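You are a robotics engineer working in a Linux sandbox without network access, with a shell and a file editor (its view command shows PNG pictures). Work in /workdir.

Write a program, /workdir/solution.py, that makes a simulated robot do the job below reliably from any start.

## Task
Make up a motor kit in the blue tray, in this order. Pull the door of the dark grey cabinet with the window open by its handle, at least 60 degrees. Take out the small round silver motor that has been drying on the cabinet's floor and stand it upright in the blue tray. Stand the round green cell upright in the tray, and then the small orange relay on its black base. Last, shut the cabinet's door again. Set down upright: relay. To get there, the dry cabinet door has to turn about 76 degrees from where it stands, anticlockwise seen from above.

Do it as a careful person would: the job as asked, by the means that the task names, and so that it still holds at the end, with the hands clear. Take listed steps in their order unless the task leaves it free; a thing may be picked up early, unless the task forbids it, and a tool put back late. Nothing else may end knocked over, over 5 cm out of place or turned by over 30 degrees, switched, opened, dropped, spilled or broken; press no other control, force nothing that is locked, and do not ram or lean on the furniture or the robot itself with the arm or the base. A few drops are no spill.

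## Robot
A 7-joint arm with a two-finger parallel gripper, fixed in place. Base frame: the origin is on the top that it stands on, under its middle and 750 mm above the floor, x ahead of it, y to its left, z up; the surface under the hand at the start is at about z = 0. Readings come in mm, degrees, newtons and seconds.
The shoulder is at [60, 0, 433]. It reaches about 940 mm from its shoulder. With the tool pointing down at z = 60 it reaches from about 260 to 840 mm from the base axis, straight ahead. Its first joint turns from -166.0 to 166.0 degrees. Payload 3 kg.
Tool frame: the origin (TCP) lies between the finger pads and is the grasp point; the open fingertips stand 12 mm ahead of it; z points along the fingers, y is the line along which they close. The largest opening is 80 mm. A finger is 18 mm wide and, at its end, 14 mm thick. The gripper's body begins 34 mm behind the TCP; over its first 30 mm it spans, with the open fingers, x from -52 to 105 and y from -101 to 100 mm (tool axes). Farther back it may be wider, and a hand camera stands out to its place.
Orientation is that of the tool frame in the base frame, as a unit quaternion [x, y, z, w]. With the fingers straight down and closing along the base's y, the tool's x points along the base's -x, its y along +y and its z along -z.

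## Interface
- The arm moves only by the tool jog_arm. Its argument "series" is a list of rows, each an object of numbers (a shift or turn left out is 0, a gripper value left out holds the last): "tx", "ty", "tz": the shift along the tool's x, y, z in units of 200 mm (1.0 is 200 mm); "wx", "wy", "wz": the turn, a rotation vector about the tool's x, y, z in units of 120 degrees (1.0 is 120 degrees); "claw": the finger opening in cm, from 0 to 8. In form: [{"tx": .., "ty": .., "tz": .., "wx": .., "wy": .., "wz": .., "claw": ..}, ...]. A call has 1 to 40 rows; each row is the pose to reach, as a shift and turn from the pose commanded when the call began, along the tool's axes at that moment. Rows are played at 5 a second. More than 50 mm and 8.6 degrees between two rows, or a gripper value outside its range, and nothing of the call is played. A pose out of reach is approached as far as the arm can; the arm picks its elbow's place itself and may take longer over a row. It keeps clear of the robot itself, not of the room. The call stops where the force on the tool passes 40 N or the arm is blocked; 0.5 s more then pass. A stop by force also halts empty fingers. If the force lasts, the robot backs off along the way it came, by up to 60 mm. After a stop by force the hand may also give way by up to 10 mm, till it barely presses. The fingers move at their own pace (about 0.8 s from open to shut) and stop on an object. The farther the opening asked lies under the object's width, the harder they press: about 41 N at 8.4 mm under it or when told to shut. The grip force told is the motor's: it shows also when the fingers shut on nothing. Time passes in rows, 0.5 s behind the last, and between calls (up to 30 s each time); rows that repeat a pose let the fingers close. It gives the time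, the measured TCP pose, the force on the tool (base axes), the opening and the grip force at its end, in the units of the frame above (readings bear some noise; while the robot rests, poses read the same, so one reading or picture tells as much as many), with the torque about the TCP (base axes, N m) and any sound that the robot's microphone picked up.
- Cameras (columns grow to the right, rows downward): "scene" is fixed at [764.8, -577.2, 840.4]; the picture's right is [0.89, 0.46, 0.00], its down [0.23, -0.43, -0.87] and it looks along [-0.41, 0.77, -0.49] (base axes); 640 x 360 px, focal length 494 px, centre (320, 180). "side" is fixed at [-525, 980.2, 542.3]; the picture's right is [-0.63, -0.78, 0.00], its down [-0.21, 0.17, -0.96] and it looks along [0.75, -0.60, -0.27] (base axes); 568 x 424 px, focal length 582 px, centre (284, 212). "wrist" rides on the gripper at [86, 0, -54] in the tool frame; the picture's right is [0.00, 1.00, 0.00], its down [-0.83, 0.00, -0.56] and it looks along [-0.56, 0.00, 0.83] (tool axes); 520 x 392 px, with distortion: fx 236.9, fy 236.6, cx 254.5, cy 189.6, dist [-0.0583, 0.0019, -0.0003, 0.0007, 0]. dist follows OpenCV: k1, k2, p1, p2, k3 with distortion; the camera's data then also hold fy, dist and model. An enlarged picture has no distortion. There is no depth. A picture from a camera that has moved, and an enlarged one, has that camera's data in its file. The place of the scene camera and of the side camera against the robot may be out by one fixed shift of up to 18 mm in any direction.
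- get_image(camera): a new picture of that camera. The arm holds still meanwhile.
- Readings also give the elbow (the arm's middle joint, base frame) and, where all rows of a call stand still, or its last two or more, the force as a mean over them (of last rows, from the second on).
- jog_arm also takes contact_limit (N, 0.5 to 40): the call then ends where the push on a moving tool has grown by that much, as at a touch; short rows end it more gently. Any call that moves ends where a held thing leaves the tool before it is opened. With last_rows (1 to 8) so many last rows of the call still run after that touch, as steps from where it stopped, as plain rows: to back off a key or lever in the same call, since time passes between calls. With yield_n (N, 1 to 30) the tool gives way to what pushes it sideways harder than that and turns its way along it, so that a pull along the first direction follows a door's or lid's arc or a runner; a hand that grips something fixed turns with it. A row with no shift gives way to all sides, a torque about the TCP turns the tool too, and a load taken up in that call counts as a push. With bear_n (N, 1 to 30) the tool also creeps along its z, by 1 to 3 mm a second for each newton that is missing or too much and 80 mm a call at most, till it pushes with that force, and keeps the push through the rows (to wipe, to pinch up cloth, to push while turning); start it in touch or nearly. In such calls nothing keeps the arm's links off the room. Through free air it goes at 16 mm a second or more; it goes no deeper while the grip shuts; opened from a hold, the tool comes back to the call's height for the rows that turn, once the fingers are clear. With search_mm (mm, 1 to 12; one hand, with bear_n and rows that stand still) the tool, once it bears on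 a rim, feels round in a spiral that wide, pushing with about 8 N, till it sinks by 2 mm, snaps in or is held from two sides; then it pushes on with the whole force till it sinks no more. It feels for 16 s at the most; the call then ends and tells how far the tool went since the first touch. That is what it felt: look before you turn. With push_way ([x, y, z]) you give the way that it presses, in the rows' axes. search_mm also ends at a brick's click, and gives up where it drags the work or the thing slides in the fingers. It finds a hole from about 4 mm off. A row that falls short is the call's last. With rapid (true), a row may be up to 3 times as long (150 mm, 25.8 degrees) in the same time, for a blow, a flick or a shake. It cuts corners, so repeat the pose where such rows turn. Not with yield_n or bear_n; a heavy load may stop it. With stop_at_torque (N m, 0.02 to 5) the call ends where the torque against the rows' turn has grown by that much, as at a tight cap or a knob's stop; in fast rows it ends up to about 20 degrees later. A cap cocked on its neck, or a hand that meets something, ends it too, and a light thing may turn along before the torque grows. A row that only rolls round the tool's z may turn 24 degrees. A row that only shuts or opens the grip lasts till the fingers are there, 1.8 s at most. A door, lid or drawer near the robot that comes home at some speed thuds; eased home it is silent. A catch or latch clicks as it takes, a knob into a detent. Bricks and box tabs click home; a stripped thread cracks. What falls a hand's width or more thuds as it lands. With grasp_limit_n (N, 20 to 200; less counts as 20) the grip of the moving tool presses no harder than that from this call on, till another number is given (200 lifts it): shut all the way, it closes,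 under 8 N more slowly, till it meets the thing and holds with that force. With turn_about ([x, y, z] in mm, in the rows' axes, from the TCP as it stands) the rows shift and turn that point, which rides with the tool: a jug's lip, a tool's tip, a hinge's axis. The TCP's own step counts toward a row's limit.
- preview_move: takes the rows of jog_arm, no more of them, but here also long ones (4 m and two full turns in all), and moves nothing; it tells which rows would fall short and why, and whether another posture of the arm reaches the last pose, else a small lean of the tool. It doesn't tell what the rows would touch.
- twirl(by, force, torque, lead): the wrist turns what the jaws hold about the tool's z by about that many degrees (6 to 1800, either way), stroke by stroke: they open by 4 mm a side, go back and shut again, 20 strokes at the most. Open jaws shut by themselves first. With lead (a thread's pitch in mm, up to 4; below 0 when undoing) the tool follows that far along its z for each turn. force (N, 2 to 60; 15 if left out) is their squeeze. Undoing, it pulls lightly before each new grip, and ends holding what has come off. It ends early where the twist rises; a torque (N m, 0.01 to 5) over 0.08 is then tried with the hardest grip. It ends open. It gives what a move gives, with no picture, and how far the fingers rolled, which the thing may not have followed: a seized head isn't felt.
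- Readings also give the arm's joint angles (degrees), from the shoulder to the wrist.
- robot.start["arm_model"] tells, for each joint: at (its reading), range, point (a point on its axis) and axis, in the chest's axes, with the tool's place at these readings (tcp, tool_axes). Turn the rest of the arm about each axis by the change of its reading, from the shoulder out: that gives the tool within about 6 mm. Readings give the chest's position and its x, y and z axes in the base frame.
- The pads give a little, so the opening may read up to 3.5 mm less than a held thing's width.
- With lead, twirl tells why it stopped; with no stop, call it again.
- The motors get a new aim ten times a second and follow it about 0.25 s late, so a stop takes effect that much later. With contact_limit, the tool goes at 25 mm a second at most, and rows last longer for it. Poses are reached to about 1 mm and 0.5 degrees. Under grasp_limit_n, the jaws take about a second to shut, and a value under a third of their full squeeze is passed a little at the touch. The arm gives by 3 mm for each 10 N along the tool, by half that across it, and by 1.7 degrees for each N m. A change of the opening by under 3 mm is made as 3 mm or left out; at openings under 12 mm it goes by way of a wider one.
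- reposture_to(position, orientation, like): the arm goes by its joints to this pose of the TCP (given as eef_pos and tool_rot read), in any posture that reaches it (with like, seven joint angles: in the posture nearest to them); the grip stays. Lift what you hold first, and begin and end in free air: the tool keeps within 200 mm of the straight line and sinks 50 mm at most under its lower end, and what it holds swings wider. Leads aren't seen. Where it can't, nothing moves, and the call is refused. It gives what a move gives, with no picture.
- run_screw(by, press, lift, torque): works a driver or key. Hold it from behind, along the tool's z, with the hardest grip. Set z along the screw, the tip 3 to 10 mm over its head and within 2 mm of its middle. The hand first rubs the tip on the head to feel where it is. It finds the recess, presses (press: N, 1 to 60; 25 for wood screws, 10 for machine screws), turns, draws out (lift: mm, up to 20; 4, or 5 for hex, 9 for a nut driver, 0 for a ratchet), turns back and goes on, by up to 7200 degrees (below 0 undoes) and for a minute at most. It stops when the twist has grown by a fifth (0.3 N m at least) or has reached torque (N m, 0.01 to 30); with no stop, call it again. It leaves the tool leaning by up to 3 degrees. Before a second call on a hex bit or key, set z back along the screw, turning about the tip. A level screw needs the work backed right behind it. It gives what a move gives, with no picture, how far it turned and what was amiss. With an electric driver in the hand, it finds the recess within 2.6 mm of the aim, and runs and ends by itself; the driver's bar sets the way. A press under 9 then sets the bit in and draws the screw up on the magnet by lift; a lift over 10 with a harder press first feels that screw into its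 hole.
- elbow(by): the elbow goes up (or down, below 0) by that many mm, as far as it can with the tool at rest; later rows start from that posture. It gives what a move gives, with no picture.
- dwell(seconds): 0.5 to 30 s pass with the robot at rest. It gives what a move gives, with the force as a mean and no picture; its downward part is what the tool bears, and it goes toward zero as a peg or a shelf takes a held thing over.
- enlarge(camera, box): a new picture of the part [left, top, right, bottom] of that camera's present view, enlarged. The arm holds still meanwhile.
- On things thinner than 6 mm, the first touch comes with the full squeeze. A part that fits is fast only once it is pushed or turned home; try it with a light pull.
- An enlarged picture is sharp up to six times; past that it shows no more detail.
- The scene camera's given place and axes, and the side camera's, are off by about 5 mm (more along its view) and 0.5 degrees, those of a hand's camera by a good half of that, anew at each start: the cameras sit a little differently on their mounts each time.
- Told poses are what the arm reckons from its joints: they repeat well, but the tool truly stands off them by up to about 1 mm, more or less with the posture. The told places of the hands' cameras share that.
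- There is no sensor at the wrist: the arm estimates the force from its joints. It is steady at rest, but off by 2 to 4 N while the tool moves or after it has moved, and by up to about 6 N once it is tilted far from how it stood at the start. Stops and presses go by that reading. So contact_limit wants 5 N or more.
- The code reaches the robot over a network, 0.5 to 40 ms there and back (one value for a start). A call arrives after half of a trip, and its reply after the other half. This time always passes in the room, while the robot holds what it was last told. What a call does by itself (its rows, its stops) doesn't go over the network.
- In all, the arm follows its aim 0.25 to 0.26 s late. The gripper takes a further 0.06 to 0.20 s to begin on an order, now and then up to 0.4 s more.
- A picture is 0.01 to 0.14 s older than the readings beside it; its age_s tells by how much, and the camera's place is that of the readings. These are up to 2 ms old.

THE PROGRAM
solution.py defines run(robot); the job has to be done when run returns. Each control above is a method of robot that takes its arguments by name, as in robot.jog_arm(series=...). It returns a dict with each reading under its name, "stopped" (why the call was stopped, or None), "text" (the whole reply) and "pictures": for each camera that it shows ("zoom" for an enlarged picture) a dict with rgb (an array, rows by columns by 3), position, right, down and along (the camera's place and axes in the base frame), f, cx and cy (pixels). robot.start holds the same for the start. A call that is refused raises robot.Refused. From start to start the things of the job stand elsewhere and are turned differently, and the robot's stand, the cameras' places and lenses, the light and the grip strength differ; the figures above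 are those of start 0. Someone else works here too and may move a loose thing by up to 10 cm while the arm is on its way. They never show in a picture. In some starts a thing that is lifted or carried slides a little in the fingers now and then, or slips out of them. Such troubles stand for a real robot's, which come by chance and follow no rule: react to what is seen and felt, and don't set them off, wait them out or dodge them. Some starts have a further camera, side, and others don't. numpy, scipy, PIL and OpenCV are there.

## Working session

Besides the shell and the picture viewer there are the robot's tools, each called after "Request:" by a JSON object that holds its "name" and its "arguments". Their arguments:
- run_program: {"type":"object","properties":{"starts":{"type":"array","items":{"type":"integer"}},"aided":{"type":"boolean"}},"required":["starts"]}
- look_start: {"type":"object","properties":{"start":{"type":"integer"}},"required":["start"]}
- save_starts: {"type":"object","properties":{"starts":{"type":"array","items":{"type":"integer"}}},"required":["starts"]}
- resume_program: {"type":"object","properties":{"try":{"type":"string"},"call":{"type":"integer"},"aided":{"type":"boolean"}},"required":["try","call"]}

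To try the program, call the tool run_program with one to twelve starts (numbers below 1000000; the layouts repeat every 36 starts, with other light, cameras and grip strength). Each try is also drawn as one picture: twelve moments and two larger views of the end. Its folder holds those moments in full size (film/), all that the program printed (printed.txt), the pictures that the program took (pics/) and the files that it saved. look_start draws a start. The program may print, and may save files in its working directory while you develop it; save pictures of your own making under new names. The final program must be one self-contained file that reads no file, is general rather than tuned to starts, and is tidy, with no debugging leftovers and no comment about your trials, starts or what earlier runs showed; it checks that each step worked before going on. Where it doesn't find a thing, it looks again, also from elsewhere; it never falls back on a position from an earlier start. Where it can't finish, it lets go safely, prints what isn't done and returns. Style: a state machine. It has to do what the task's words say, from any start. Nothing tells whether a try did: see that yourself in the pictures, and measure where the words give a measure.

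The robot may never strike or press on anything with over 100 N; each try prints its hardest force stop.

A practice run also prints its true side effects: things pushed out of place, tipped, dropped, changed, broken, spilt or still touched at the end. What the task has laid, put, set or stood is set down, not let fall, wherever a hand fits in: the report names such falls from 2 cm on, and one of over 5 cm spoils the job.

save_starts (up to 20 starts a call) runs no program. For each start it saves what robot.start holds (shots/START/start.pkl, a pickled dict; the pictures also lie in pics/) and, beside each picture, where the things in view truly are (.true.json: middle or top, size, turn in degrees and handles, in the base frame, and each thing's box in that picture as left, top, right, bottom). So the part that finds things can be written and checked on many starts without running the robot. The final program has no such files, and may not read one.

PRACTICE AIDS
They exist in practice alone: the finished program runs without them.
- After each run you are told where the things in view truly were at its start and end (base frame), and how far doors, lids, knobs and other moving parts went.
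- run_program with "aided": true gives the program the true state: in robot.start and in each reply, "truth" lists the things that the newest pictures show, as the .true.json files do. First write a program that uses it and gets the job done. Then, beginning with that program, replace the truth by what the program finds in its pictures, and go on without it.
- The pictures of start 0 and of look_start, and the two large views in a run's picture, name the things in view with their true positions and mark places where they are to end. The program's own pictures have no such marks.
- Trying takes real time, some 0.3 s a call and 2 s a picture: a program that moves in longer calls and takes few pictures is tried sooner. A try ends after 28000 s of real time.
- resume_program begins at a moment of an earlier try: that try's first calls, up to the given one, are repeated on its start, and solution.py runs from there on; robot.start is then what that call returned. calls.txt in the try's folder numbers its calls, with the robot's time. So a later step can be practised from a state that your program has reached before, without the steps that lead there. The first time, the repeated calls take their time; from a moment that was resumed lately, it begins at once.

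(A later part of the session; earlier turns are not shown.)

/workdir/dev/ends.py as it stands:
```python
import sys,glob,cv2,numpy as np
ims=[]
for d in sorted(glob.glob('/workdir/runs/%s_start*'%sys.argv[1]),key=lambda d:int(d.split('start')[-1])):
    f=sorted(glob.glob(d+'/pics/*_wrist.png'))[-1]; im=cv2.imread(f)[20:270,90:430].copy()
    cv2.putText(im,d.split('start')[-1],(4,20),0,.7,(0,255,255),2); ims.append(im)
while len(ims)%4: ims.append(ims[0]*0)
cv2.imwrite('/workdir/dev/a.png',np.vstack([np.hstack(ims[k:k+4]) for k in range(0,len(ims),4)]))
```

Request:
{"name": "run_program", "arguments": {"starts": [126001,127552,129104,130654,132205,133756,135307,136858,138409,139960,141510,143062]}}

```text
start 126001: the program ran to its end; ended at 363 s after 148 calls; force stops 0; side effects: none; picture: runs/036_start126001/film.png
truly, at the start (base frame, mm): dry cabinet door middle [504.0, 445.0, 250.0], turned to 0.0 degrees (shut 0.0, open 92.0); damp motor middle [502.0, 502.0, 125.0], turned -135.0 degrees; blue board tray top [333.0, 443.0, 3.0], turned 34.0 degrees; cell with a tab middle [195.0, 250.0, 25.0], turned 77.0 degrees; open relay middle [236.0, 344.0, 13.0], turned -102.0 degrees
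truly, at the end (base frame, mm): dry cabinet door middle [504.0, 445.0, 250.0], turned to 0.0 degrees (shut 0.0, open 92.0); damp motor middle [315.0, 427.0, 28.0], turned -164.0 degrees; blue board tray top [333.0, 444.0, 3.0], turned 34.0 degrees; cell with a tab middle [349.0, 419.0, 28.0], turned -65.0 degrees; open relay middle [371.0, 469.0, 16.0], turned -161.0 degrees; blue board tray middle [333.0, 444.0, 15.0], turned 34.0 degrees; dry cabinet power switch middle [409.0, 543.0, 45.0], turned to -7.0 degrees (shut -7.0, open 7.0); amplifier board middle [495.0, 269.0, 7.0], turned -135.0 degrees; salvage board middle [417.0, 191.0, 7.0], turned -135.0 degrees; dry cabinet middle [612.0, 548.0, 200.0], turned -45.0 degrees; circuit board middle [583.0, 619.0, 285.0], turned -45.0 degrees; power resistor middle [342.0, 117.0, 5.0], turned -139.0 degrees; sleeved cell pack middle [573.0, 205.0, 10.0], turned -135.0 degrees; washed board middle [488.0, 120.0, 1.0], turned -135.0 degrees; wire spool middle [689.0, 513.0, 307.0], turned -45.0 degrees
truly, parts that move: dry cabinet door turns from 0 (shut) to 92 (open) degrees: 0 at the start, 0 to 76 on the way, 0 at the end; dry cabinet power switch turns from -7 (shut) to 7 (open) degrees: -7 at the start, -7 to -7 on the way, -7 at the end; hot air station heat knob turns from 0 (shut) to 120 (open) degrees: 0 at the start, 0 to 0 on the way, 0 at the end; test jig clamp lid turns from 0 (shut) to 100 (open) degrees: -0 at the start, -0 to -0 on the way, -0 at the end; hot air station power switch turns from -7 (shut) to 7 (open) degrees: -7 at the start, -7 to -7 on the way, -7 at the end; power supply power switch turns from -7 (shut) to 7 (open) degrees: -7 at the start, -7 to -7 on the way, -7 at the end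; power supply voltage knob turns from 0 (shut) to 180 (open) degrees: 0 at the start, 0 to 0 on the way, 0 at the end; soldering station power switch turns from -7 (shut) to 7 (open) degrees: -7 at the start, -7 to -7 on the way, -7 at the end
pick: the cell is no longer where it was
The kit stands in the tray and the door is shut.

start 127552: the program ran to its end; ended at 362 s after 141 calls; force stops 0; side effects: none; picture: runs/036_start127552/film.png
truly, at the start (base frame, mm): dry cabinet door middle [671.0, -42.0, 250.0], turned to 0.0 degrees (shut 0.0, open 92.0); damp motor middle [710.0, 0.0, 125.0], turned 180.0 degrees; blue board tray top [491.0, -20.0, 3.0], turned -171.0 degrees; cell with a tab middle [403.0, 136.0, 25.0], turned 75.0 degrees; open relay middle [232.0, 115.0, 13.0], turned 81.0 degrees; hot air wand middle [425.0, -450.0, 225.0], turned -180.0 degrees; soldering iron middle [683.0, -452.0, 223.0], turned -180.0 degrees
truly, at the end (base frame, mm): dry cabinet door middle [671.0, -42.0, 250.0], turned to 0.0 degrees (shut 0.0, open 92.0); damp motor middle [510.0, 11.0, 28.0], turned 125.0 degrees; blue board tray top [491.0, -20.0, 3.0], turned -171.0 degrees; cell with a tab middle [445.0, -27.0, 28.0], turned 80.0 degrees; open relay middle [517.0, -46.0, 16.0], turned 23.0 degrees; blue board tray middle [491.0, -20.0, 15.0], turned -171.0 degrees; amplifier board middle [540.0, -160.0, 7.0], turned 180.0 degrees; salvage board middle [430.0, -160.0, 7.0], turned 180.0 degrees; dry cabinet power switch middle [673.0, 95.0, 45.0], turned to -7.0 degrees (shut -7.0, open 7.0); power resistor middle [325.0, -160.0, 5.0], turned 176.0 degrees; sleeved cell pack middle [550.0, -260.0, 10.0], turned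 180.0 degrees; washed board middle [430.0, -260.0, 1.0], turned 180.0 degrees; dry cabinet middle [820.0, -45.0, 200.0], turned -90.0 degrees; circuit board middle [850.0, 25.0, 285.0], turned -90.0 degrees; hot air station heat knob middle [427.0, -379.0, 60.0], turned to 0.0 degrees (shut 0.0, open 120.0); test jig clamp lid middle [200.0, -233.0, 55.0], turned to -0.0 degrees (shut 0.0, open 100.0)
truly, parts that move: dry cabinet door turns from 0 (shut) to 92 (open) degrees: 0 at the start, 0 to 76.1 on the way, 0 at the end; dry cabinet power switch turns from -7 (shut) to 7 (open) degrees: -7 at the start, -7 to -7 on the way, -7 at the end; hot air station heat knob turns from 0 (shut) to 120 (open) degrees: 0 at the start, 0 to 0 on the way, 0 at the end; test jig clamp lid turns from 0 (shut) to 100 (open) degrees: -0 at the start, -0 to -0 on the way, -0 at the end; hot air station power switch turns from -7 (shut) to 7 (open) degrees: -7 at the start, -7 to -7 on the way, -7 at the end; power supply power switch turns from -7 (shut) to 7 (open) degrees: -7 at the start, -7 to -7 on the way, -7 at the end; power supply voltage knob turns from 0 (shut) to 180 (open) degrees: 0 at the start, 0 to 0 on the way, 0 at the end; soldering station heat knob turns from 0 (shut) to 120 (open) degrees: 0 at the start, 0 to 0 on the way, 0 at the end
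pick: the motor is no longer where it was
The kit stands in the tray and the door is shut.

start 129104: the program ran to its end; ended at 365 s after 144 calls; force stops 0; side effects: none; picture: runs/036_start129104/film.png
truly, at the start (base frame, mm): dry cabinet door middle [671.0, -42.0, 250.0], turned to 0.0 degrees (shut 0.0, open 92.0); damp motor middle [710.0, 0.0, 125.0], turned 180.0 degrees; blue board tray top [531.0, -14.0, 3.0], turned -14.0 degrees; cell with a tab middle [266.0, 119.0, 25.0], turned 3.0 degrees; open relay middle [620.0, 137.0, 13.0], turned -27.0 degrees
truly, at the end (base frame, mm): dry cabinet door middle [671.0, -42.0, 250.0], turned to 0.0 degrees (shut 0.0, open 92.0); damp motor middle [557.0, -25.0, 28.0], turned 97.0 degrees; blue board tray top [531.0, -14.0, 3.0], turned -14.0 degrees; cell with a tab middle [537.0, 17.0, 28.0], turned 60.0 degrees; open relay middle [485.0, -4.0, 16.0], turned -15.0 degrees; blue board tray middle [531.0, -14.0, 15.0], turned -14.0 degrees; dry cabinet power switch middle [673.0, 95.0, 45.0], turned to -7.0 degrees (shut -7.0, open 7.0); amplifier board middle [540.0, -160.0, 7.0], turned 180.0 degrees; salvage board middle [430.0, -160.0, 7.0], turned 180.0 degrees; dry cabinet middle [820.0, -45.0, 200.0], turned -90.0 degrees; sleeved cell pack middle [550.0, -260.0, 10.0], turned 180.0 degrees; power resistor middle [325.0, -160.0, 5.0], turned 176.0 degrees; washed board middle [430.0, -260.0, 1.0], turned 180.0 degrees; wire spool middle [850.0, -125.0, 307.0], turned -90.0 degrees; hot air station power switch middle [507.0, -383.0, 40.0], turned to -7.0 degrees (shut -7.0, open 7.0); hot air station heat knob middle [427.0, -379.0, 60.0], turned to 0.0 degrees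 (shut 0.0, open 120.0)
truly, parts that move: dry cabinet door turns from 0 (shut) to 92 (open) degrees: 0 at the start, 0 to 76.6 on the way, 0 at the end; dry cabinet power switch turns from -7 (shut) to 7 (open) degrees: -7 at the start, -7 to -7 on the way, -7 at the end; hot air station heat knob turns from 0 (shut) to 120 (open) degrees: 0 at the start, 0 to 0 on the way, 0 at the end; test jig clamp lid turns from 0 (shut) to 100 (open) degrees: -0 at the start, -0 to -0 on the way, -0 at the end; hot air station power switch turns from -7 (shut) to 7 (open) degrees: -7 at the start, -7 to -7 on the way, -7 at the end; power supply power switch turns from -7 (shut) to 7 (open) degrees: -7 at the start, -7 to -7 on the way, -7 at the end; power supply voltage knob turns from 0 (shut) to 180 (open) degrees: 0 at the start, 0 to 0 on the way, 0 at the end; soldering station heat knob turns from 0 (shut) to 120 (open) degrees: 0 at the start, 0 to 0 on the way, 0 at the end
The kit stands in the tray and the door is shut.

start 130654: the program ran to its end; ended at 324 s after 124 calls; force stops 0; side effects: none; picture: runs/036_start130654/film.png
truly, at the start (base frame, mm): dry cabinet door middle [504.0, 445.0, 250.0], turned to 0.0 degrees (shut 0.0, open 92.0); damp motor middle [502.0, 502.0, 125.0], turned -135.0 degrees; blue board tray top [347.0, 424.0, 3.0], turned 60.0 degrees; cell with a tab middle [314.0, 192.0, 25.0], turned 94.0 degrees; open relay middle [243.0, 267.0, 13.0], turned 67.0 degrees; wire spool middle [689.0, 513.0, 307.0], turned -45.0 degrees; amplifier board middle [495.0, 269.0, 7.0], turned -135.0 degrees; salvage board middle [417.0, 191.0, 7.0], turned -135.0 degrees; circuit board middle [583.0, 619.0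, 285.0], turned -45.0 degrees; hot air wand middle [619.0, -18.0, 225.0], turned -135.0 degrees; blue board tray middle [347.0, 424.0, 15.0], turned 60.0 degrees; power resistor middle [342.0, 117.0, 5.0], turned -139.0 degrees; sleeved cell pack middle [573.0, 205.0, 10.0], turned -135.0 degrees; dry cabinet power switch middle [409.0, 543.0, 45.0], turned to -7.0 degrees (shut -7.0, open 7.0); washed board middle [488.0, 120.0, 1.0], turned -135.0 degrees; dry cabinet middle [612.0, 548.0, 200.0], turned -45.0 degrees
truly, at the end (base frame, mm): dry cabinet door middle [504.0, 445.0, 250.0], turned to 0.0 degrees (shut 0.0, open 92.0); damp motor middle [340.0, 402.0, 28.0], turned 175.0 degrees; blue board tray top [347.0, 424.0, 3.0], turned 60.0 degrees; cell with a tab middle [321.0, 436.0, 28.0], turned 107.0 degrees; open relay middle [370.0, 464.0, 16.0], turned 46.0 degrees; blue board tray middle [347.0, 424.0, 15.0], turned 60.0 degrees; dry cabinet power switch middle [409.0, 543.0, 45.0], turned to -7.0 degrees (shut -7.0, open 7.0); amplifier board middle [495.0, 269.0, 7.0], turned -135.0 degrees; salvage board middle [417.0, 191.0, 7.0], turned -135.0 degrees; dry cabinet middle [612.0, 548.0, 200.0], turned -45.0 degrees; power resistor middle [342.0, 117.0, 5.0], turned -139.0 degrees; circuit board middle [583.0, 619.0, 285.0], turned -45.0 degrees; sleeved cell pack middle [573.0, 205.0, 10.0], turned -135.0 degrees; washed board middle [488.0, 120.0, 1.0], turned -135.0 degrees; wire spool middle [689.0, 513.0, 307.0], turned -45.0 degrees; test jig clamp lid middle [306.0, -23.0, 55.0], turned to -0.0 degrees (shut 0.0, open 100.0)
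truly, parts that move: dry cabinet door turns from 0 (shut) to 92 (open) degrees: 0 at the start, 0 to 76 on the way, 0 at the end; dry cabinet power switch turns from -7 (shut) to 7 (open) degrees: -7 at the start, -7 to -7 on the way, -7 at the end; hot air station heat knob turns from 0 (shut) to 120 (open) degrees: 0 at the start, 0 to 0 on the way, 0 at the end; test jig clamp lid turns from 0 (shut) to 100 (open) degrees: -0 at the start, -0 to -0 on the way, -0 at the end; power supply power switch turns from -7 (shut) to 7 (open) degrees: -7 at the start, -7 to -7 on the way, -7 at the end; power supply voltage knob turns from 0 (shut) to 180 (open) degrees: 0 at the start, 0 to 0 on the way, 0 at the end; hot air station power switch turns from -7 (shut) to 7 (open) degrees: -7 at the start, -7 to -7 on the way, -7 at the end; soldering station heat knob turns from 0 (shut) to 120 (open) degrees: 0 at the start, 0 to 0 on the way, 0 at the end
The kit stands in the tray and the door is shut.

start 132205: the program ran to its end; ended at 369 s after 149 calls; force stops 0; side effects: none; picture: runs/036_start132205/film.png
truly, at the start (base frame, mm): dry cabinet door middle [515.0, -575.0, 250.0], turned to 0.0 degrees (shut 0.0, open 92.0); damp motor middle [573.0, -573.0, 125.0], turned 135.0 degrees; blue board tray top [514.0, -411.0, 3.0], turned -28.0 degrees; cell with a tab middle [235.0, -204.0, 25.0], turned -108.0 degrees; open relay middle [429.0, -251.0, 13.0], turned -176.0 degrees
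truly, at the end (base frame, mm): dry cabinet door middle [515.0, -575.0, 250.0], turned to 0.0 degrees (shut 0.0, open 92.0); damp motor middle [532.0, -427.0, 28.0], turned 77.0 degrees; blue board tray top [514.0, -411.0, 3.0], turned -28.0 degrees; cell with a tab middle [527.0, -387.0, 28.0], turned 10.0 degrees; open relay middle [473.0, -392.0, 16.0], turned 166.0 degrees; blue board tray middle [514.0, -411.0, 15.0], turned -28.0 degrees; dry cabinet power switch middle [614.0, -480.0, 45.0], turned to -7.0 degrees (shut -7.0, open 7.0); amplifier board middle [339.0, -566.0, 7.0], turned 135.0 degrees; salvage board middle [262.0, -488.0, 7.0], turned 135.0 degrees; dry cabinet middle [619.0, -682.0, 200.0], turned -135.0 degrees; circuit board middle [689.0, -654.0, 285.0], turned -135.0 degrees; power resistor middle [187.0, -413.0, 5.0], turned 131.0 degrees; sleeved cell pack middle [276.0, -643.0, 10.0], turned 135.0 degrees; washed board middle [191.0, -559.0, 1.0], turned 135.0 degrees; wire spool middle [583.0, -760.0, 307.0], turned -135.0 degrees
truly, parts that move: dry cabinet door turns from 0 (shut) to 92 (open) degrees: 0 at the start, 0 to 75.6 on the way, 0 at the end; dry cabinet power switch turns from -7 (shut) to 7 (open) degrees: -7 at the start, -7 to -7 on the way, -7 at the end; test jig clamp lid turns from 0 (shut) to 100 (open) degrees: -0 at the start, -0 to -0 on the way, -0 at the end; hot air station heat knob turns from 0 (shut) to 120 (open) degrees: 0 at the start, 0 to 0 on the way, 0 at the end; hot air station power switch turns from -7 (shut) to 7 (open) degrees: -7 at the start, -7 to -7 on the way, -7 at the end; power supply power switch turns from -7 (shut) to 7 (open) degrees: -7 at the start, -7 to -7 on the way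, -7 at the end; power supply voltage knob turns from 0 (shut) to 180 (open) degrees: 0 at the start, 0 to 0 on the way, 0 at the end; soldering station power switch turns from -7 (shut) to 7 (open) degrees: -7 at the start, -7 to -7 on the way, -7 at the end
carry: what the jaws held has slipped
The kit stands in the tray and the door is shut.

start 133756: the program ran to its end; ended at 555 s after 217 calls; force stops 0; side effects: none; picture: runs/036_start133756/film.png
truly, at the start (base frame, mm): dry cabinet door middle [515.0, -575.0, 250.0], turned to 0.0 degrees (shut 0.0, open 92.0); damp motor middle [573.0, -573.0, 125.0], turned 135.0 degrees; blue board tray top [520.0, -429.0, 3.0], turned -172.0 degrees; cell with a tab middle [107.0, -497.0, 25.0], turned 155.0 degrees; open relay middle [245.0, -207.0, 13.0], turned 42.0 degrees; hot air wand middle [53.0, -689.0, 225.0], turned 135.0 degrees; hot air wand lead middle [-2.0, -658.0, 119.0]; hot air station heat knob middle [105.0, -640.0, 60.0], turned to 0.0 degrees (shut 0.0, open 120.0); hot air station middle [60.0, -725.0, 100.0], turned 135.0 degrees; power supply power switch middle [-33.0, -509.0, 40.0], turned to -7.0 degrees (shut -7.0, open 7.0); test jig clamp lid middle [47.0, -377.0, 55.0], turned to -0.0 degrees (shut 0.0, open 100.0); soldering iron middle [234.0, -873.0, 223.0], turned 135.0 degrees; power supply voltage knob middle [-77.0, -458.0, 52.0], turned to 0.0 degrees (shut 0.0, open 180.0); black meter probe middle [-225.0, -411.0, 170.0], turned 136.0 degrees; power supply middle [-138.0, -527.0, 65.0], turned 135.0 degrees; hot air station power switch middle [158.0, -700.0, 40.0], turned to -7.0 degrees (shut -7.0, open 7.0)
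truly, at the end (base frame, mm): dry cabinet door middle [515.0, -575.0, 250.0], turned to 0.0 degrees (shut 0.0, open 92.0); damp motor middle [543.0, -425.0, 28.0], turned 87.0 degrees; blue board tray top [521.0, -429.0, 3.0], turned -172.0 degrees; cell with a tab middle [491.0, -403.0, 28.0], turned -126.0 degrees; open relay middle [500.0, -461.0, 16.0], turned 98.0 degrees; blue board tray middle [521.0, -429.0, 15.0], turned -172.0 degrees; dry cabinet power switch middle [614.0, -480.0, 45.0], turned to -7.0 degrees (shut -7.0, open 7.0); amplifier board middle [339.0, -566.0, 7.0], turned 135.0 degrees; dry cabinet middle [619.0, -682.0, 200.0], turned -135.0 degrees; salvage board middle [262.0, -488.0, 7.0], turned 135.0 degrees; circuit board middle [689.0, -654.0, 285.0], turned -135.0 degrees; power resistor middle [187.0, -413.0, 5.0], turned 131.0 degrees; sleeved cell pack middle [276.0, -643.0, 10.0], turned 135.0 degrees; washed board middle [191.0, -559.0, 1.0], turned 135.0 degrees
truly, parts that move: dry cabinet door turns from 0 (shut) to 92 (open) degrees: 0 at the start, 0 to 68.1 on the way, 0 at the end; hot air station heat knob turns from 0 (shut) to 120 (open) degrees: 0 at the start, 0 to 0 on the way, 0 at the end; power supply power switch turns from -7 (shut) to 7 (open) degrees: -7 at the start, -7 to -7 on the way, -7 at the end; test jig clamp lid turns from 0 (shut) to 100 (open) degrees: -0 at the start, -0 to -0 on the way, -0 at the end; power supply voltage knob turns from 0 (shut) to 180 (open) degrees: 0 at the start, 0 to 0 on the way, 0 at the end; hot air station power switch turns from -7 (shut) to 7 (open) degrees: -7 at the start, -7 to -7 on the way, -7 at the end; dry cabinet power switch turns from -7 (shut) to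 7 (open) degrees: -7 at the start, -7 to -7 on the way, -7 at the end; soldering station heat knob turns from 0 (shut) to 120 (open) degrees: 0 at the start, 0 to 0 on the way, 0 at the end
carry: what the jaws held has slipped
pick: what the jaws held has slipped
carry: what the jaws held has slipped
The kit stands in the tray and the door is shut.

start 135307: the program ran to its end; ended at 311 s after 117 calls; force stops 0; side effects: none; picture: runs/036_start135307/film.png
truly, at the start (base frame, mm): dry cabinet door middle [515.0, -575.0, 250.0], turned to 0.0 degrees (shut 0.0, open 92.0); damp motor middle [573.0, -573.0, 125.0], turned 135.0 degrees; blue board tray top [528.0, -418.0, 3.0], turned 155.0 degrees; cell with a tab middle [301.0, -288.0, 25.0], turned 16.0 degrees; open relay middle [180.0, -216.0, 13.0], turned -99.0 degrees
truly, at the end (base frame, mm): dry cabinet door middle [515.0, -575.0, 250.0], turned to 0.0 degrees (shut 0.0, open 92.0); damp motor middle [548.0, -433.0, 28.0], turned 80.0 degrees; blue board tray top [528.0, -418.0, 3.0], turned 155.0 degrees; cell with a tab middle [493.0, -436.0, 28.0], turned -55.0 degrees; open relay middle [520.0, -382.0, 16.0], turned -100.0 degrees; blue board tray middle [528.0, -418.0, 15.0], turned 155.0 degrees; dry cabinet power switch middle [614.0, -480.0, 45.0], turned to -7.0 degrees (shut -7.0, open 7.0); amplifier board middle [339.0, -566.0, 7.0], turned 135.0 degrees; dry cabinet middle [619.0, -682.0, 200.0], turned -135.0 degrees; salvage board middle [262.0, -488.0, 7.0], turned 135.0 degrees; power resistor middle [187.0, -413.0, 5.0], turned 131.0 degrees; sleeved cell pack middle [276.0, -643.0, 10.0], turned 135.0 degrees; wire spool middle [583.0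, -760.0, 307.0], turned -135.0 degrees; washed board middle [191.0, -559.0, 1.0], turned 135.0 degrees
truly, parts that move: dry cabinet door turns from 0 (shut) to 92 (open) degrees: 0 at the start, 0 to 76.1 on the way, 0 at the end; dry cabinet power switch turns from -7 (shut) to 7 (open) degrees: -7 at the start, -7 to -7 on the way, -7 at the end; hot air station heat knob turns from 0 (shut) to 120 (open) degrees: 0 at the start, 0 to 0 on the way, 0 at the end; test jig clamp lid turns from 0 (shut) to 100 (open) degrees: -0 at the start, -0 to -0 on the way, -0 at the end; power supply power switch turns from -7 (shut) to 7 (open) degrees: -7 at the start, -7 to -7 on the way, -7 at the end; power supply voltage knob turns from 0 (shut) to 180 (open) degrees: 0 at the start, 0 to 0 on the way, 0 at the end; hot air station power switch turns from -7 (shut) to 7 (open) degrees: -7 at the start, -7 to -7 on the way, -7 at the end; soldering station heat knob turns from 0 (shut) to 120 (open) degrees: 0 at the start, 0 to 0 on the way, 0 at the end
The kit stands in the tray and the door is shut.

start 136858: the program ran to its end; ended at 320 s after 129 calls; force stops 0; side effects: none; picture: runs/036_start136858/film.png
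truly, at the start (base frame, mm): dry cabinet door middle [771.0, -42.0, 250.0], turned to 0.0 degrees (shut 0.0, open 92.0); damp motor middle [810.0, 0.0, 125.0], turned 180.0 degrees; blue board tray top [665.0, 72.0, 3.0], turned -57.0 degrees; cell with a tab middle [307.0, 78.0, 25.0], turned -93.0 degrees; open relay middle [378.0, -68.0, 13.0], turned -99.0 degrees; hot air wand middle [525.0, -450.0, 225.0], turned -180.0 degrees; test jig clamp lid middle [300.0, -233.0, 55.0], turned to -0.0 degrees (shut 0.0, open 100.0); power resistor middle [425.0, -160.0, 5.0], turned 176.0 degrees; test jig middle [300.0, -240.0, 20.0], turned 180.0 degrees; salvage board middle [530.0, -160.0, 7.0], turned 180.0 degrees; hot air station heat knob middle [527.0, -379.0, 60.0], turned to 0.0 degrees (shut 0.0, open 120.0); hot air wand lead middle [463.0, -467.0, 119.0]; washed board middle [530.0, -260.0, 1.0], turned 180.0 degrees; power supply power switch middle [337.0, -383.0, 40.0], turned to -7.0 degrees (shut -7.0, open 7.0); power supply voltage knob middle [270.0, -378.0, 52.0], turned to 0.0 degrees (shut 0.0, open 180.0); amplifier board middle [640.0, -160.0, 7.0], turned 180.0 degrees
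truly, at the end (base frame, mm): dry cabinet door middle [771.0, -42.0, 250.0], turned to 0.0 degrees (shut 0.0, open 92.0); damp motor middle [679.0, 52.0, 28.0], turned -170.0 degrees; blue board tray top [665.0, 72.0, 3.0], turned -57.0 degrees; cell with a tab middle [640.0, 55.0, 28.0], turned -156.0 degrees; open relay middle [640.0, 109.0, 16.0], turned -71.0 degrees; blue board tray middle [665.0, 72.0, 15.0], turned -57.0 degrees; dry cabinet power switch middle [773.0, 95.0, 45.0], turned to -7.0 degrees (shut -7.0, open 7.0); amplifier board middle [640.0, -160.0, 7.0], turned 180.0 degrees; salvage board middle [530.0, -160.0, 7.0], turned 180.0 degrees; dry cabinet middle [920.0, -45.0, 200.0], turned -90.0 degrees; power resistor middle [425.0, -160.0, 5.0], turned 176.0 degrees; sleeved cell pack middle [650.0, -260.0, 10.0], turned 180.0 degrees; washed board middle [530.0, -260.0, 1.0], turned 180.0 degrees; wire spool middle [950.0, -125.0, 307.0], turned -90.0 degrees
truly, parts that move: dry cabinet door turns from 0 (shut) to 92 (open) degrees: 0 at the start, 0 to 76.1 on the way, 0 at the end; test jig clamp lid turns from 0 (shut) to 100 (open) degrees: -0 at the start, -0 to -0 on the way, -0 at the end; hot air station heat knob turns from 0 (shut) to 120 (open) degrees: 0 at the start, 0 to 0 on the way, 0 at the end; power supply power switch turns from -7 (shut) to 7 (open) degrees: -7 at the start, -7 to -7 on the way, -7 at the end; power supply voltage knob turns from 0 (shut) to 180 (open) degrees: 0 at the start, 0 to 0 on the way, 0 at the end; dry cabinet power switch turns from -7 (shut) to 7 (open) degrees: -7 at the start, -7 to -7 on the way, -7 at the end; hot air station power switch turns from -7 (shut) to 7 (open) degrees: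 -7 at the start, -7 to -7 on the way, -7 at the end; soldering station heat knob turns from 0 (shut) to 120 (open) degrees: 0 at the start, 0 to 0 on the way, 0 at the end
The kit stands in the tray and the door is shut.

start 138409: the program ran to its end; ended at 333 s after 130 calls; force stops 0; side effects: none; picture: runs/036_start138409/film.png
truly, at the start (base frame, mm): dry cabinet door middle [771.0, -42.0, 250.0], turned to 0.0 degrees (shut 0.0, open 92.0); damp motor middle [810.0, 0.0, 125.0], turned -180.0 degrees; blue board tray top [629.0, -28.0, 3.0], turned 87.0 degrees; cell with a tab middle [282.0, 20.0, 25.0], turned 29.0 degrees; open relay middle [286.0, 69.0, 13.0], turned -71.0 degrees; hot air wand middle [525.0, -450.0, 225.0], turned -180.0 degrees; hot air wand lead middle [464.0, -467.0, 119.0]; test jig clamp lid middle [300.0, -233.0, 55.0], turned to -0.0 degrees (shut 0.0, open 100.0); black meter probe middle [132.0, -450.0, 170.0], turned -179.0 degrees; power supply power switch middle [337.0, -383.0, 40.0], turned to -7.0 degrees (shut -7.0, open 7.0); power supply voltage knob middle [270.0, -378.0, 52.0], turned to 0.0 degrees (shut 0.0, open 180.0); hot air station heat knob middle [527.0, -378.0, 60.0], turned to 0.0 degrees (shut 0.0, open 120.0); test jig middle [300.0, -240.0, 20.0], turned 180.0 degrees; power supply middle [275.0, -470.0, 65.0], turned -180.0 degrees; hot air station middle [555.0, -470.0, 100.0], turned -180.0 degrees; power resistor middle [425.0, -160.0, 5.0], turned 176.0 degrees
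truly, at the end (base frame, mm): dry cabinet door middle [771.0, -42.0, 250.0], turned to 0.0 degrees (shut 0.0, open 92.0); damp motor middle [627.0, -74.0, 28.0], turned 78.0 degrees; blue board tray top [629.0, -28.0, 3.0], turned 87.0 degrees; cell with a tab middle [633.0, 17.0, 28.0], turned 62.0 degrees; open relay middle [631.0, -28.0, 16.0], turned -79.0 degrees; blue board tray middle [629.0, -28.0, 15.0], turned 87.0 degrees; dry cabinet power switch middle [773.0, 95.0, 45.0], turned to -7.0 degrees (shut -7.0, open 7.0); amplifier board middle [640.0, -160.0, 7.0], turned 180.0 degrees; salvage board middle [530.0, -160.0, 7.0], turned 180.0 degrees; dry cabinet middle [920.0, -45.0, 200.0], turned -90.0 degrees; sleeved cell pack middle [650.0, -260.0, 10.0], turned 180.0 degrees; power resistor middle [425.0, -160.0, 5.0], turned 176.0 degrees; washed board middle [530.0, -260.0, 1.0], turned 180.0 degrees; circuit board middle [950.0, 25.0, 285.0], turned -90.0 degrees; wire spool middle [950.0, -125.0, 307.0], turned -90.0 degrees; hot air station power switch middle [607.0, -383.0, 40.0], turned to -7.0 degrees (shut -7.0, open 7.0)
truly, parts that move: dry cabinet door turns from 0 (shut) to 92 (open) degrees: 0 at the start, 0 to 76.6 on the way, 0 at the end; test jig clamp lid turns from 0 (shut) to 100 (open) degrees: -0 at the start, -0 to -0 on the way, -0 at the end; power supply power switch turns from -7 (shut) to 7 (open) degrees: -7 at the start, -7 to -7 on the way, -7 at the end; power supply voltage knob turns from 0 (shut) to 180 (open) degrees: 0 at the start, 0 to 0 on the way, 0 at the end; hot air station heat knob turns from 0 (shut) to 120 (open) degrees: 0 at the start, 0 to 0 on the way, 0 at the end; dry cabinet power switch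 turns from -7 (shut) to 7 (open) degrees: -7 at the start, -7 to -7 on the way, -7 at the end; hot air station power switch turns from -7 (shut) to 7 (open) degrees: -7 at the start, -7 to -7 on the way, -7 at the end; soldering station heat knob turns from 0 (shut) to 120 (open) degrees: 0 at the start, 0 to 0 on the way, 0 at the end
The kit stands in the tray and the door is shut.

start 139960: the program ran to its end; ended at 357 s after 138 calls; force stops 0; side effects: none; picture: runs/036_start139960/film.png
truly, at the start (base frame, mm): dry cabinet door middle [539.0, 480.0, 250.0], turned to 0.0 degrees (shut 0.0, open 92.0); damp motor middle [537.0, 538.0, 125.0], turned -135.0 degrees; blue board tray top [430.0, 482.0, 3.0], turned -52.0 degrees; cell with a tab middle [242.0, 126.0, 25.0], turned 130.0 degrees; open relay middle [368.0, 273.0, 13.0], turned -98.0 degrees; hot air wand middle [654.0, 18.0, 225.0], turned -135.0 degrees; wire spool middle [725.0, 548.0, 307.0], turned -45.0 degrees; soldering iron middle [838.0, 199.0, 223.0], turned -135.0 degrees; salvage board middle [453.0, 226.0, 7.0], turned -135.0 degrees; amplifier board middle [530.0, 304.0, 7.0], turned -135.0 degrees; hot air station heat knob middle [605.0, 70.0, 60.0], turned to 0.0 degrees (shut 0.0, open 120.0); sleeved cell pack middle [608.0, 241.0, 10.0], turned -135.0 degrees; washed board middle [523.0, 156.0, 1.0], turned -135.0 degrees; power resistor middle [378.0, 152.0, 5.0], turned -139.0 degrees; hot air station power switch middle [665.0, 123.0, 40.0], turned to -7.0 degrees (shut -7.0, open 7.0); circuit board middle [619.0, 654.0, 285.0], turned -45.0 degrees
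truly, at the end (base frame, mm): dry cabinet door middle [539.0, 480.0, 250.0], turned to 0.0 degrees (shut 0.0, open 92.0); damp motor middle [444.0, 465.0, 28.0], turned -172.0 degrees; blue board tray top [430.0, 483.0, 3.0], turned -52.0 degrees; cell with a tab middle [439.0, 520.0, 28.0], turned -41.0 degrees; open relay middle [393.0, 484.0, 16.0], turned 39.0 degrees; blue board tray middle [430.0, 483.0, 15.0], turned -52.0 degrees; dry cabinet power switch middle [444.0, 579.0, 45.0], turned to -7.0 degrees (shut -7.0, open 7.0); amplifier board middle [530.0, 304.0, 7.0], turned -135.0 degrees; dry cabinet middle [647.0, 583.0, 200.0], turned -45.0 degrees; salvage board middle [453.0, 226.0, 7.0], turned -135.0 degrees; power resistor middle [378.0, 152.0, 5.0], turned -139.0 degrees
truly, parts that move: dry cabinet door turns from 0 (shut) to 92 (open) degrees: 0 at the start, 0 to 76.1 on the way, 0 at the end; hot air station heat knob turns from 0 (shut) to 120 (open) degrees: 0 at the start, 0 to 0 on the way, 0 at the end; hot air station power switch turns from -7 (shut) to 7 (open) degrees: -7 at the start, -7 to -7 on the way, -7 at the end; dry cabinet power switch turns from -7 (shut) to 7 (open) degrees: -7 at the start, -7 to -7 on the way, -7 at the end; test jig clamp lid turns from 0 (shut) to 100 (open) degrees: -0 at the start, -0 to -0 on the way, -0 at the end; power supply power switch turns from -7 (shut) to 7 (open) degrees: -7 at the start, -7 to -7 on the way, -7 at the end; power supply voltage knob turns from 0 (shut) to 180 (open) degrees: 0 at the start, 0 to 0 on the way, 0 at the end; soldering station power switch turns from -7 (shut) to 7 (open) degrees: -7 at the start, -7 to -7 on the way, -7 at the end
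pick: the cell is no longer where it was
The kit stands in the tray and the door is shut.

start 141510: the program ran to its end; ended at 308 s after 121 calls; force stops 0; side effects: none; picture: runs/036_start141510/film.png
truly, at the start (base frame, mm): dry cabinet door middle [574.0, 516.0, 250.0], turned to 0.0 degrees (shut 0.0, open 92.0); damp motor middle [573.0, 573.0, 125.0], turned -135.0 degrees; blue board tray top [477.0, 457.0, 3.0], turned -72.0 degrees; cell with a tab middle [256.0, 274.0, 25.0], turned -53.0 degrees; open relay middle [375.0, 335.0, 13.0], turned 133.0 degrees; hot air wand middle [689.0, 53.0, 225.0], turned -135.0 degrees; salvage board middle [488.0, 262.0, 7.0], turned -135.0 degrees; amplifier board middle [566.0, 340.0, 7.0], turned -135.0 degrees; blue board tray middle [477.0, 457.0, 15.0], turned -72.0 degrees; power resistor middle [413.0, 187.0, 5.0], turned -139.0 degrees; wire spool middle [760.0, 584.0, 307.0], turned -45.0 degrees; washed board middle [559.0, 191.0, 1.0], turned -135.0 degrees; sleeved cell pack middle [643.0, 276.0, 10.0], turned -135.0 degrees; test jig clamp lid middle [377.0, 47.0, 55.0], turned to -0.0 degrees (shut 0.0, open 100.0); circuit board middle [654.0, 690.0, 285.0], turned -45.0 degrees; hot air station heat knob middle [640.0, 105.0, 60.0], turned to 0.0 degrees (shut 0.0, open 120.0)
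truly, at the end (base frame, mm): dry cabinet door middle [574.0, 516.0, 250.0], turned to 0.0 degrees (shut 0.0, open 92.0); damp motor middle [441.0, 471.0, 28.0], turned -177.0 degrees; blue board tray top [477.0, 457.0, 3.0], turned -72.0 degrees; cell with a tab middle [490.0, 412.0, 28.0], turned -41.0 degrees; open relay middle [499.0, 488.0, 16.0], turned -148.0 degrees; blue board tray middle [477.0, 457.0, 15.0], turned -72.0 degrees; dry cabinet power switch middle [480.0, 614.0, 45.0], turned to -7.0 degrees (shut -7.0, open 7.0); amplifier board middle [566.0, 340.0, 7.0], turned -135.0 degrees; salvage board middle [488.0, 262.0, 7.0], turned -135.0 degrees; sleeved cell pack middle [643.0, 276.0, 10.0], turned -135.0 degrees; dry cabinet middle [682.0, 619.0, 200.0], turned -45.0 degrees; power resistor middle [413.0, 187.0, 5.0], turned -139.0 degrees; washed board middle [559.0, 191.0, 1.0], turned -135.0 degrees; wire spool middle [760.0, 584.0, 307.0], turned -45.0 degrees; hot air station power switch middle [700.0, 158.0, 40.0], turned to -7.0 degrees (shut -7.0, open 7.0); hot air station heat knob middle [640.0, 105.0, 60.0], turned to 0.0 degrees (shut 0.0, open 120.0)
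truly, parts that move: dry cabinet door turns from 0 (shut) to 92 (open) degrees: 0 at the start, 0 to 76.3 on the way, 0 at the end; test jig clamp lid turns from 0 (shut) to 100 (open) degrees: -0 at the start, -0 to -0 on the way, -0 at the end; hot air station heat knob turns from 0 (shut) to 120 (open) degrees: 0 at the start, 0 to 0 on the way, 0 at the end; dry cabinet power switch turns from -7 (shut) to 7 (open) degrees: -7 at the start, -7 to -7 on the way, -7 at the end; hot air station power switch turns from -7 (shut) to 7 (open) degrees: -7 at the start, -7 to -7 on the way, -7 at the end; power supply power switch turns from -7 (shut) to 7 (open) degrees: -7 at the start, -7 to -7 on the way, -7 at the end; power supply voltage knob turns from 0 (shut) to 180 (open) degrees: 0 at the start, 0 to 0 on the way, 0 at the end; soldering station heat knob turns from 0 (shut) to 120 (open) degrees: 0 at the start, 0 to 0 on the way, 0 at the end
The kit stands in the tray and the door is shut.

start 143062: the program ran to its end; ended at 343 s after 137 calls; force stops 0; side effects: none; picture: runs/036_start143062/film.png
truly, at the start (base frame, mm): dry cabinet door middle [575.0, 515.0, 250.0], turned to 0.0 degrees (shut 0.0, open 92.0); damp motor middle [573.0, 573.0, 125.0], turned -135.0 degrees; blue board tray top [402.0, 467.0, 3.0], turned -55.0 degrees; cell with a tab middle [372.0, 156.0, 25.0], turned -8.0 degrees; open relay middle [203.0, 285.0, 13.0], turned 151.0 degrees
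truly, at the end (base frame, mm): dry cabinet door middle [575.0, 515.0, 250.0], turned to 0.0 degrees (shut 0.0, open 92.0); damp motor middle [416.0, 449.0, 28.0], turned -164.0 degrees; blue board tray top [402.0, 467.0, 3.0], turned -55.0 degrees; cell with a tab middle [376.0, 449.0, 28.0], turned 43.0 degrees; open relay middle [375.0, 504.0, 16.0], turned -145.0 degrees; blue board tray middle [402.0, 467.0, 15.0], turned -55.0 degrees; dry cabinet power switch middle [480.0, 614.0, 45.0], turned to -7.0 degrees (shut -7.0, open 7.0); amplifier board middle [566.0, 339.0, 7.0], turned -135.0 degrees; salvage board middle [488.0, 262.0, 7.0], turned -135.0 degrees; dry cabinet middle [682.0, 619.0, 200.0], turned -45.0 degrees; power resistor middle [413.0, 187.0, 5.0], turned -139.0 degrees; circuit board middle [654.0, 689.0, 285.0], turned -45.0 degrees; sleeved cell pack middle [643.0, 276.0, 10.0], turned -135.0 degrees; washed board middle [559.0, 191.0, 1.0], turned -135.0 degrees; wire spool middle [760.0, 583.0, 307.0], turned -45.0 degrees
truly, parts that move: dry cabinet door turns from 0 (shut) to 92 (open) degrees: 0 at the start, 0 to 76 on the way, 0 at the end; dry cabinet power switch turns from -7 (shut) to 7 (open) degrees: -7 at the start, -7 to -7 on the way, -7 at the end; hot air station heat knob turns from 0 (shut) to 120 (open) degrees: 0 at the start, 0 to 0 on the way, 0 at the end; test jig clamp lid turns from 0 (shut) to 100 (open) degrees: -0 at the start, -0 to -0 on the way, -0 at the end; power supply power switch turns from -7 (shut) to 7 (open) degrees: -7 at the start, -7 to -7 on the way, -7 at the end; power supply voltage knob turns from 0 (shut) to 180 (open) degrees: 0 at the start, 0 to 0 on the way, 0 at the end; hot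 air station power switch turns from -7 (shut) to 7 (open) degrees: -7 at the start, -7 to -7 on the way, -7 at the end
pick: the relay is no longer where it was
The kit stands in the tray and the door is shut.
```

```bash
cd /workdir && cmp solution.py old/solution_036.py && echo same && ls -d runs/036_* | wc -l && python dev/ends.py 036
```

```text
same
12
```

View /workdir/dev/a.png

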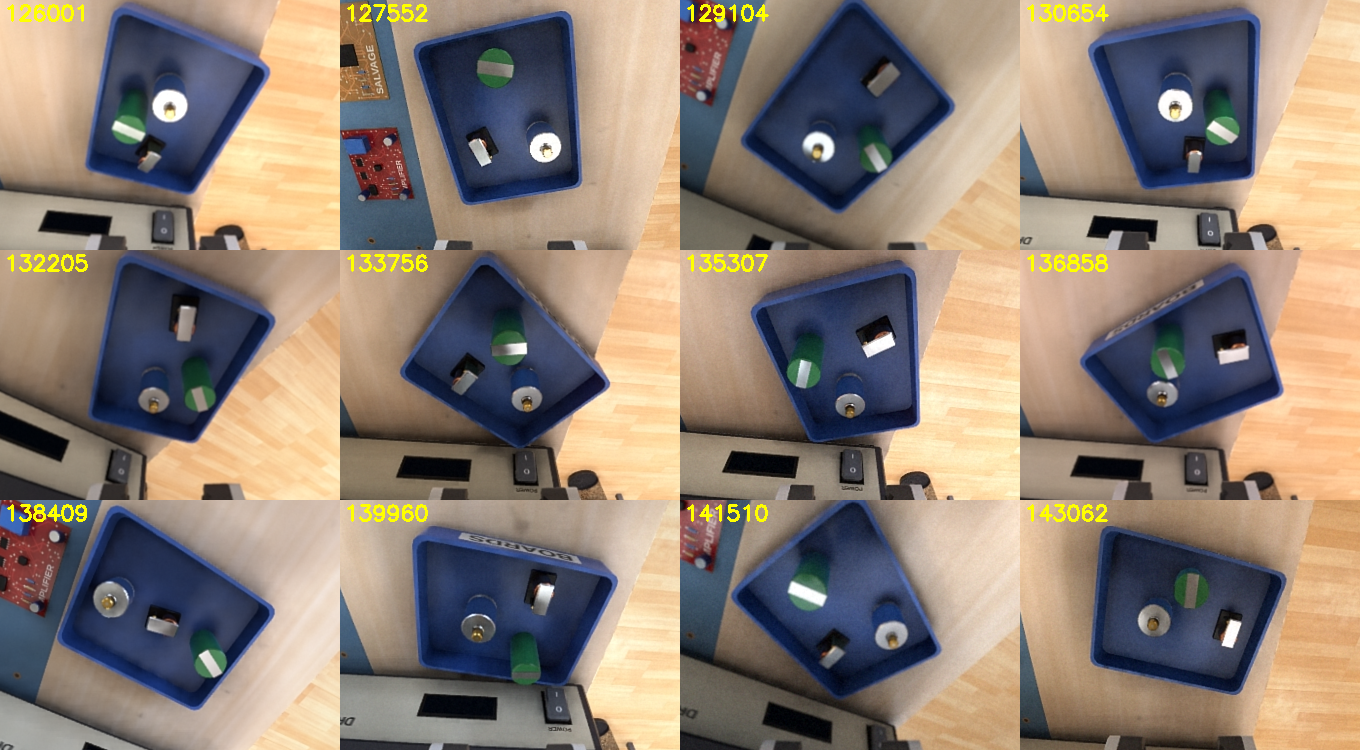

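```bash
cd /workdir && for s in 132205 133756; do echo == $s; cat runs/036_start$s/printed.txt; ls runs/036_start$s/pics | grep -c wrist.png; ls runs/036_start$s/pics | grep wrist.png | tr '\n' ' '; echo; done; cat dev/strip.py; echo; grep -nE "open\(|SPY|truth|pickle|import |TODO|debug|trial|start [0-9]" solution.py | grep -v "arm.open\|def open\|door_is_open"; python -m py_compile solution.py && echo compiles; sed -n 1,20p solution.py
```

```text
== 132205
carry: what the jaws held has slipped
The kit stands in the tray and the door is shut.
24
000_wrist.png 004_wrist.png 009_wrist.png 013_wrist.png 016_wrist.png 020_wrist.png 047_wrist.png 052_wrist.png 058_wrist.png 068_wrist.png 072_wrist.png 079_wrist.png 088_wrist.png 092_wrist.png 095_wrist.png 104_wrist.png 111_wrist.png 120_wrist.png 123_wrist.png 127_wrist.png 132_wrist.png 140_wrist.png 175_wrist.png 178_wrist.png 
== 133756
carry: what the jaws held has slipped
pick: what the jaws held has slipped
carry: what the jaws held has slipped
The kit stands in the tray and the door is shut.
36
000_wrist.png 004_wrist.png 008_wrist.png 012_wrist.png 015_wrist.png 019_wrist.png 023_wrist.png 026_wrist.png 051_wrist.png 055_wrist.png 061_wrist.png 069_wrist.png 076_wrist.png 078_wrist.png 083_wrist.png 100_wrist.png 106_wrist.png 110_wrist.png 115_wrist.png 129_wrist.png 132_wrist.png 138_wrist.png 145_wrist.png 153_wrist.png 158_wrist.png 162_wrist.png 170_wrist.png 176_wrist.png 182_wrist.png 190_wrist.png 194_wrist.png 198_wrist.png 205_wrist.png 213_wrist.png 246_wrist.png 250_wrist.png 
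import sys,glob,cv2,numpy as np
# strip.py run_dir from to [cols]  -> montage of the program's pictures
d=sys.argv[1]; a,b=int(sys.argv[2]),int(sys.argv[3]); c=int(sys.argv[4]) if len(sys.argv)>4 else 4
F=sorted(f for f in glob.glob('/workdir/runs/%s/pics/*.png'%d) if 'wrist' in f or 'zoom' in f)[a:b]
ims=[]
for k,f in enumerate(F):
    im=cv2.resize(cv2.imread(f),(340,256),interpolation=cv2.INTER_AREA); cv2.putText(im,'%d %s'%(a+k,f.split('/')[-1][:-4]),(4,16),0,.5,(0,255,255),2); ims.append(im)
while len(ims)%c: ims.append(ims[0]*0)
cv2.imwrite(sys.argv[5] if len(sys.argv)>5 else '/workdir/dev/a.png',np.vstack([np.hstack(ims[k:k+c]) for k in range(0,len(ims),c)]))

3:from collections import Counter
4:from contextlib import suppress
5:from dataclasses import dataclass, field, replace
6:from enum import Enum, auto
7:from functools import partial
8:from itertools import compress, groupby, product
10:import cv2
11:import numpy as np
12:from scipy.ndimage import maximum_filter1d
13:from scipy.sparse import csr_matrix
14:from scipy.sparse.csgraph import dijkstra
15:from scipy.spatial.distance import cdist
16:from scipy.spatial.transform import Rotation
compiles
"""Makes up a motor kit in the blue tray."""

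from collections import Counter
from contextlib import suppress
from dataclasses import dataclass, field, replace
from enum import Enum, auto
from functools import partial
from itertools import compress, groupby, product

import cv2
import numpy as np
from scipy.ndimage import maximum_filter1d
from scipy.sparse import csr_matrix
from scipy.sparse.csgraph import dijkstra
from scipy.spatial.distance import cdist
from scipy.spatial.transform import Rotation

# --------------------------------------------------------------------------
# Geometry helpers
# --------------------------------------------------------------------------
```

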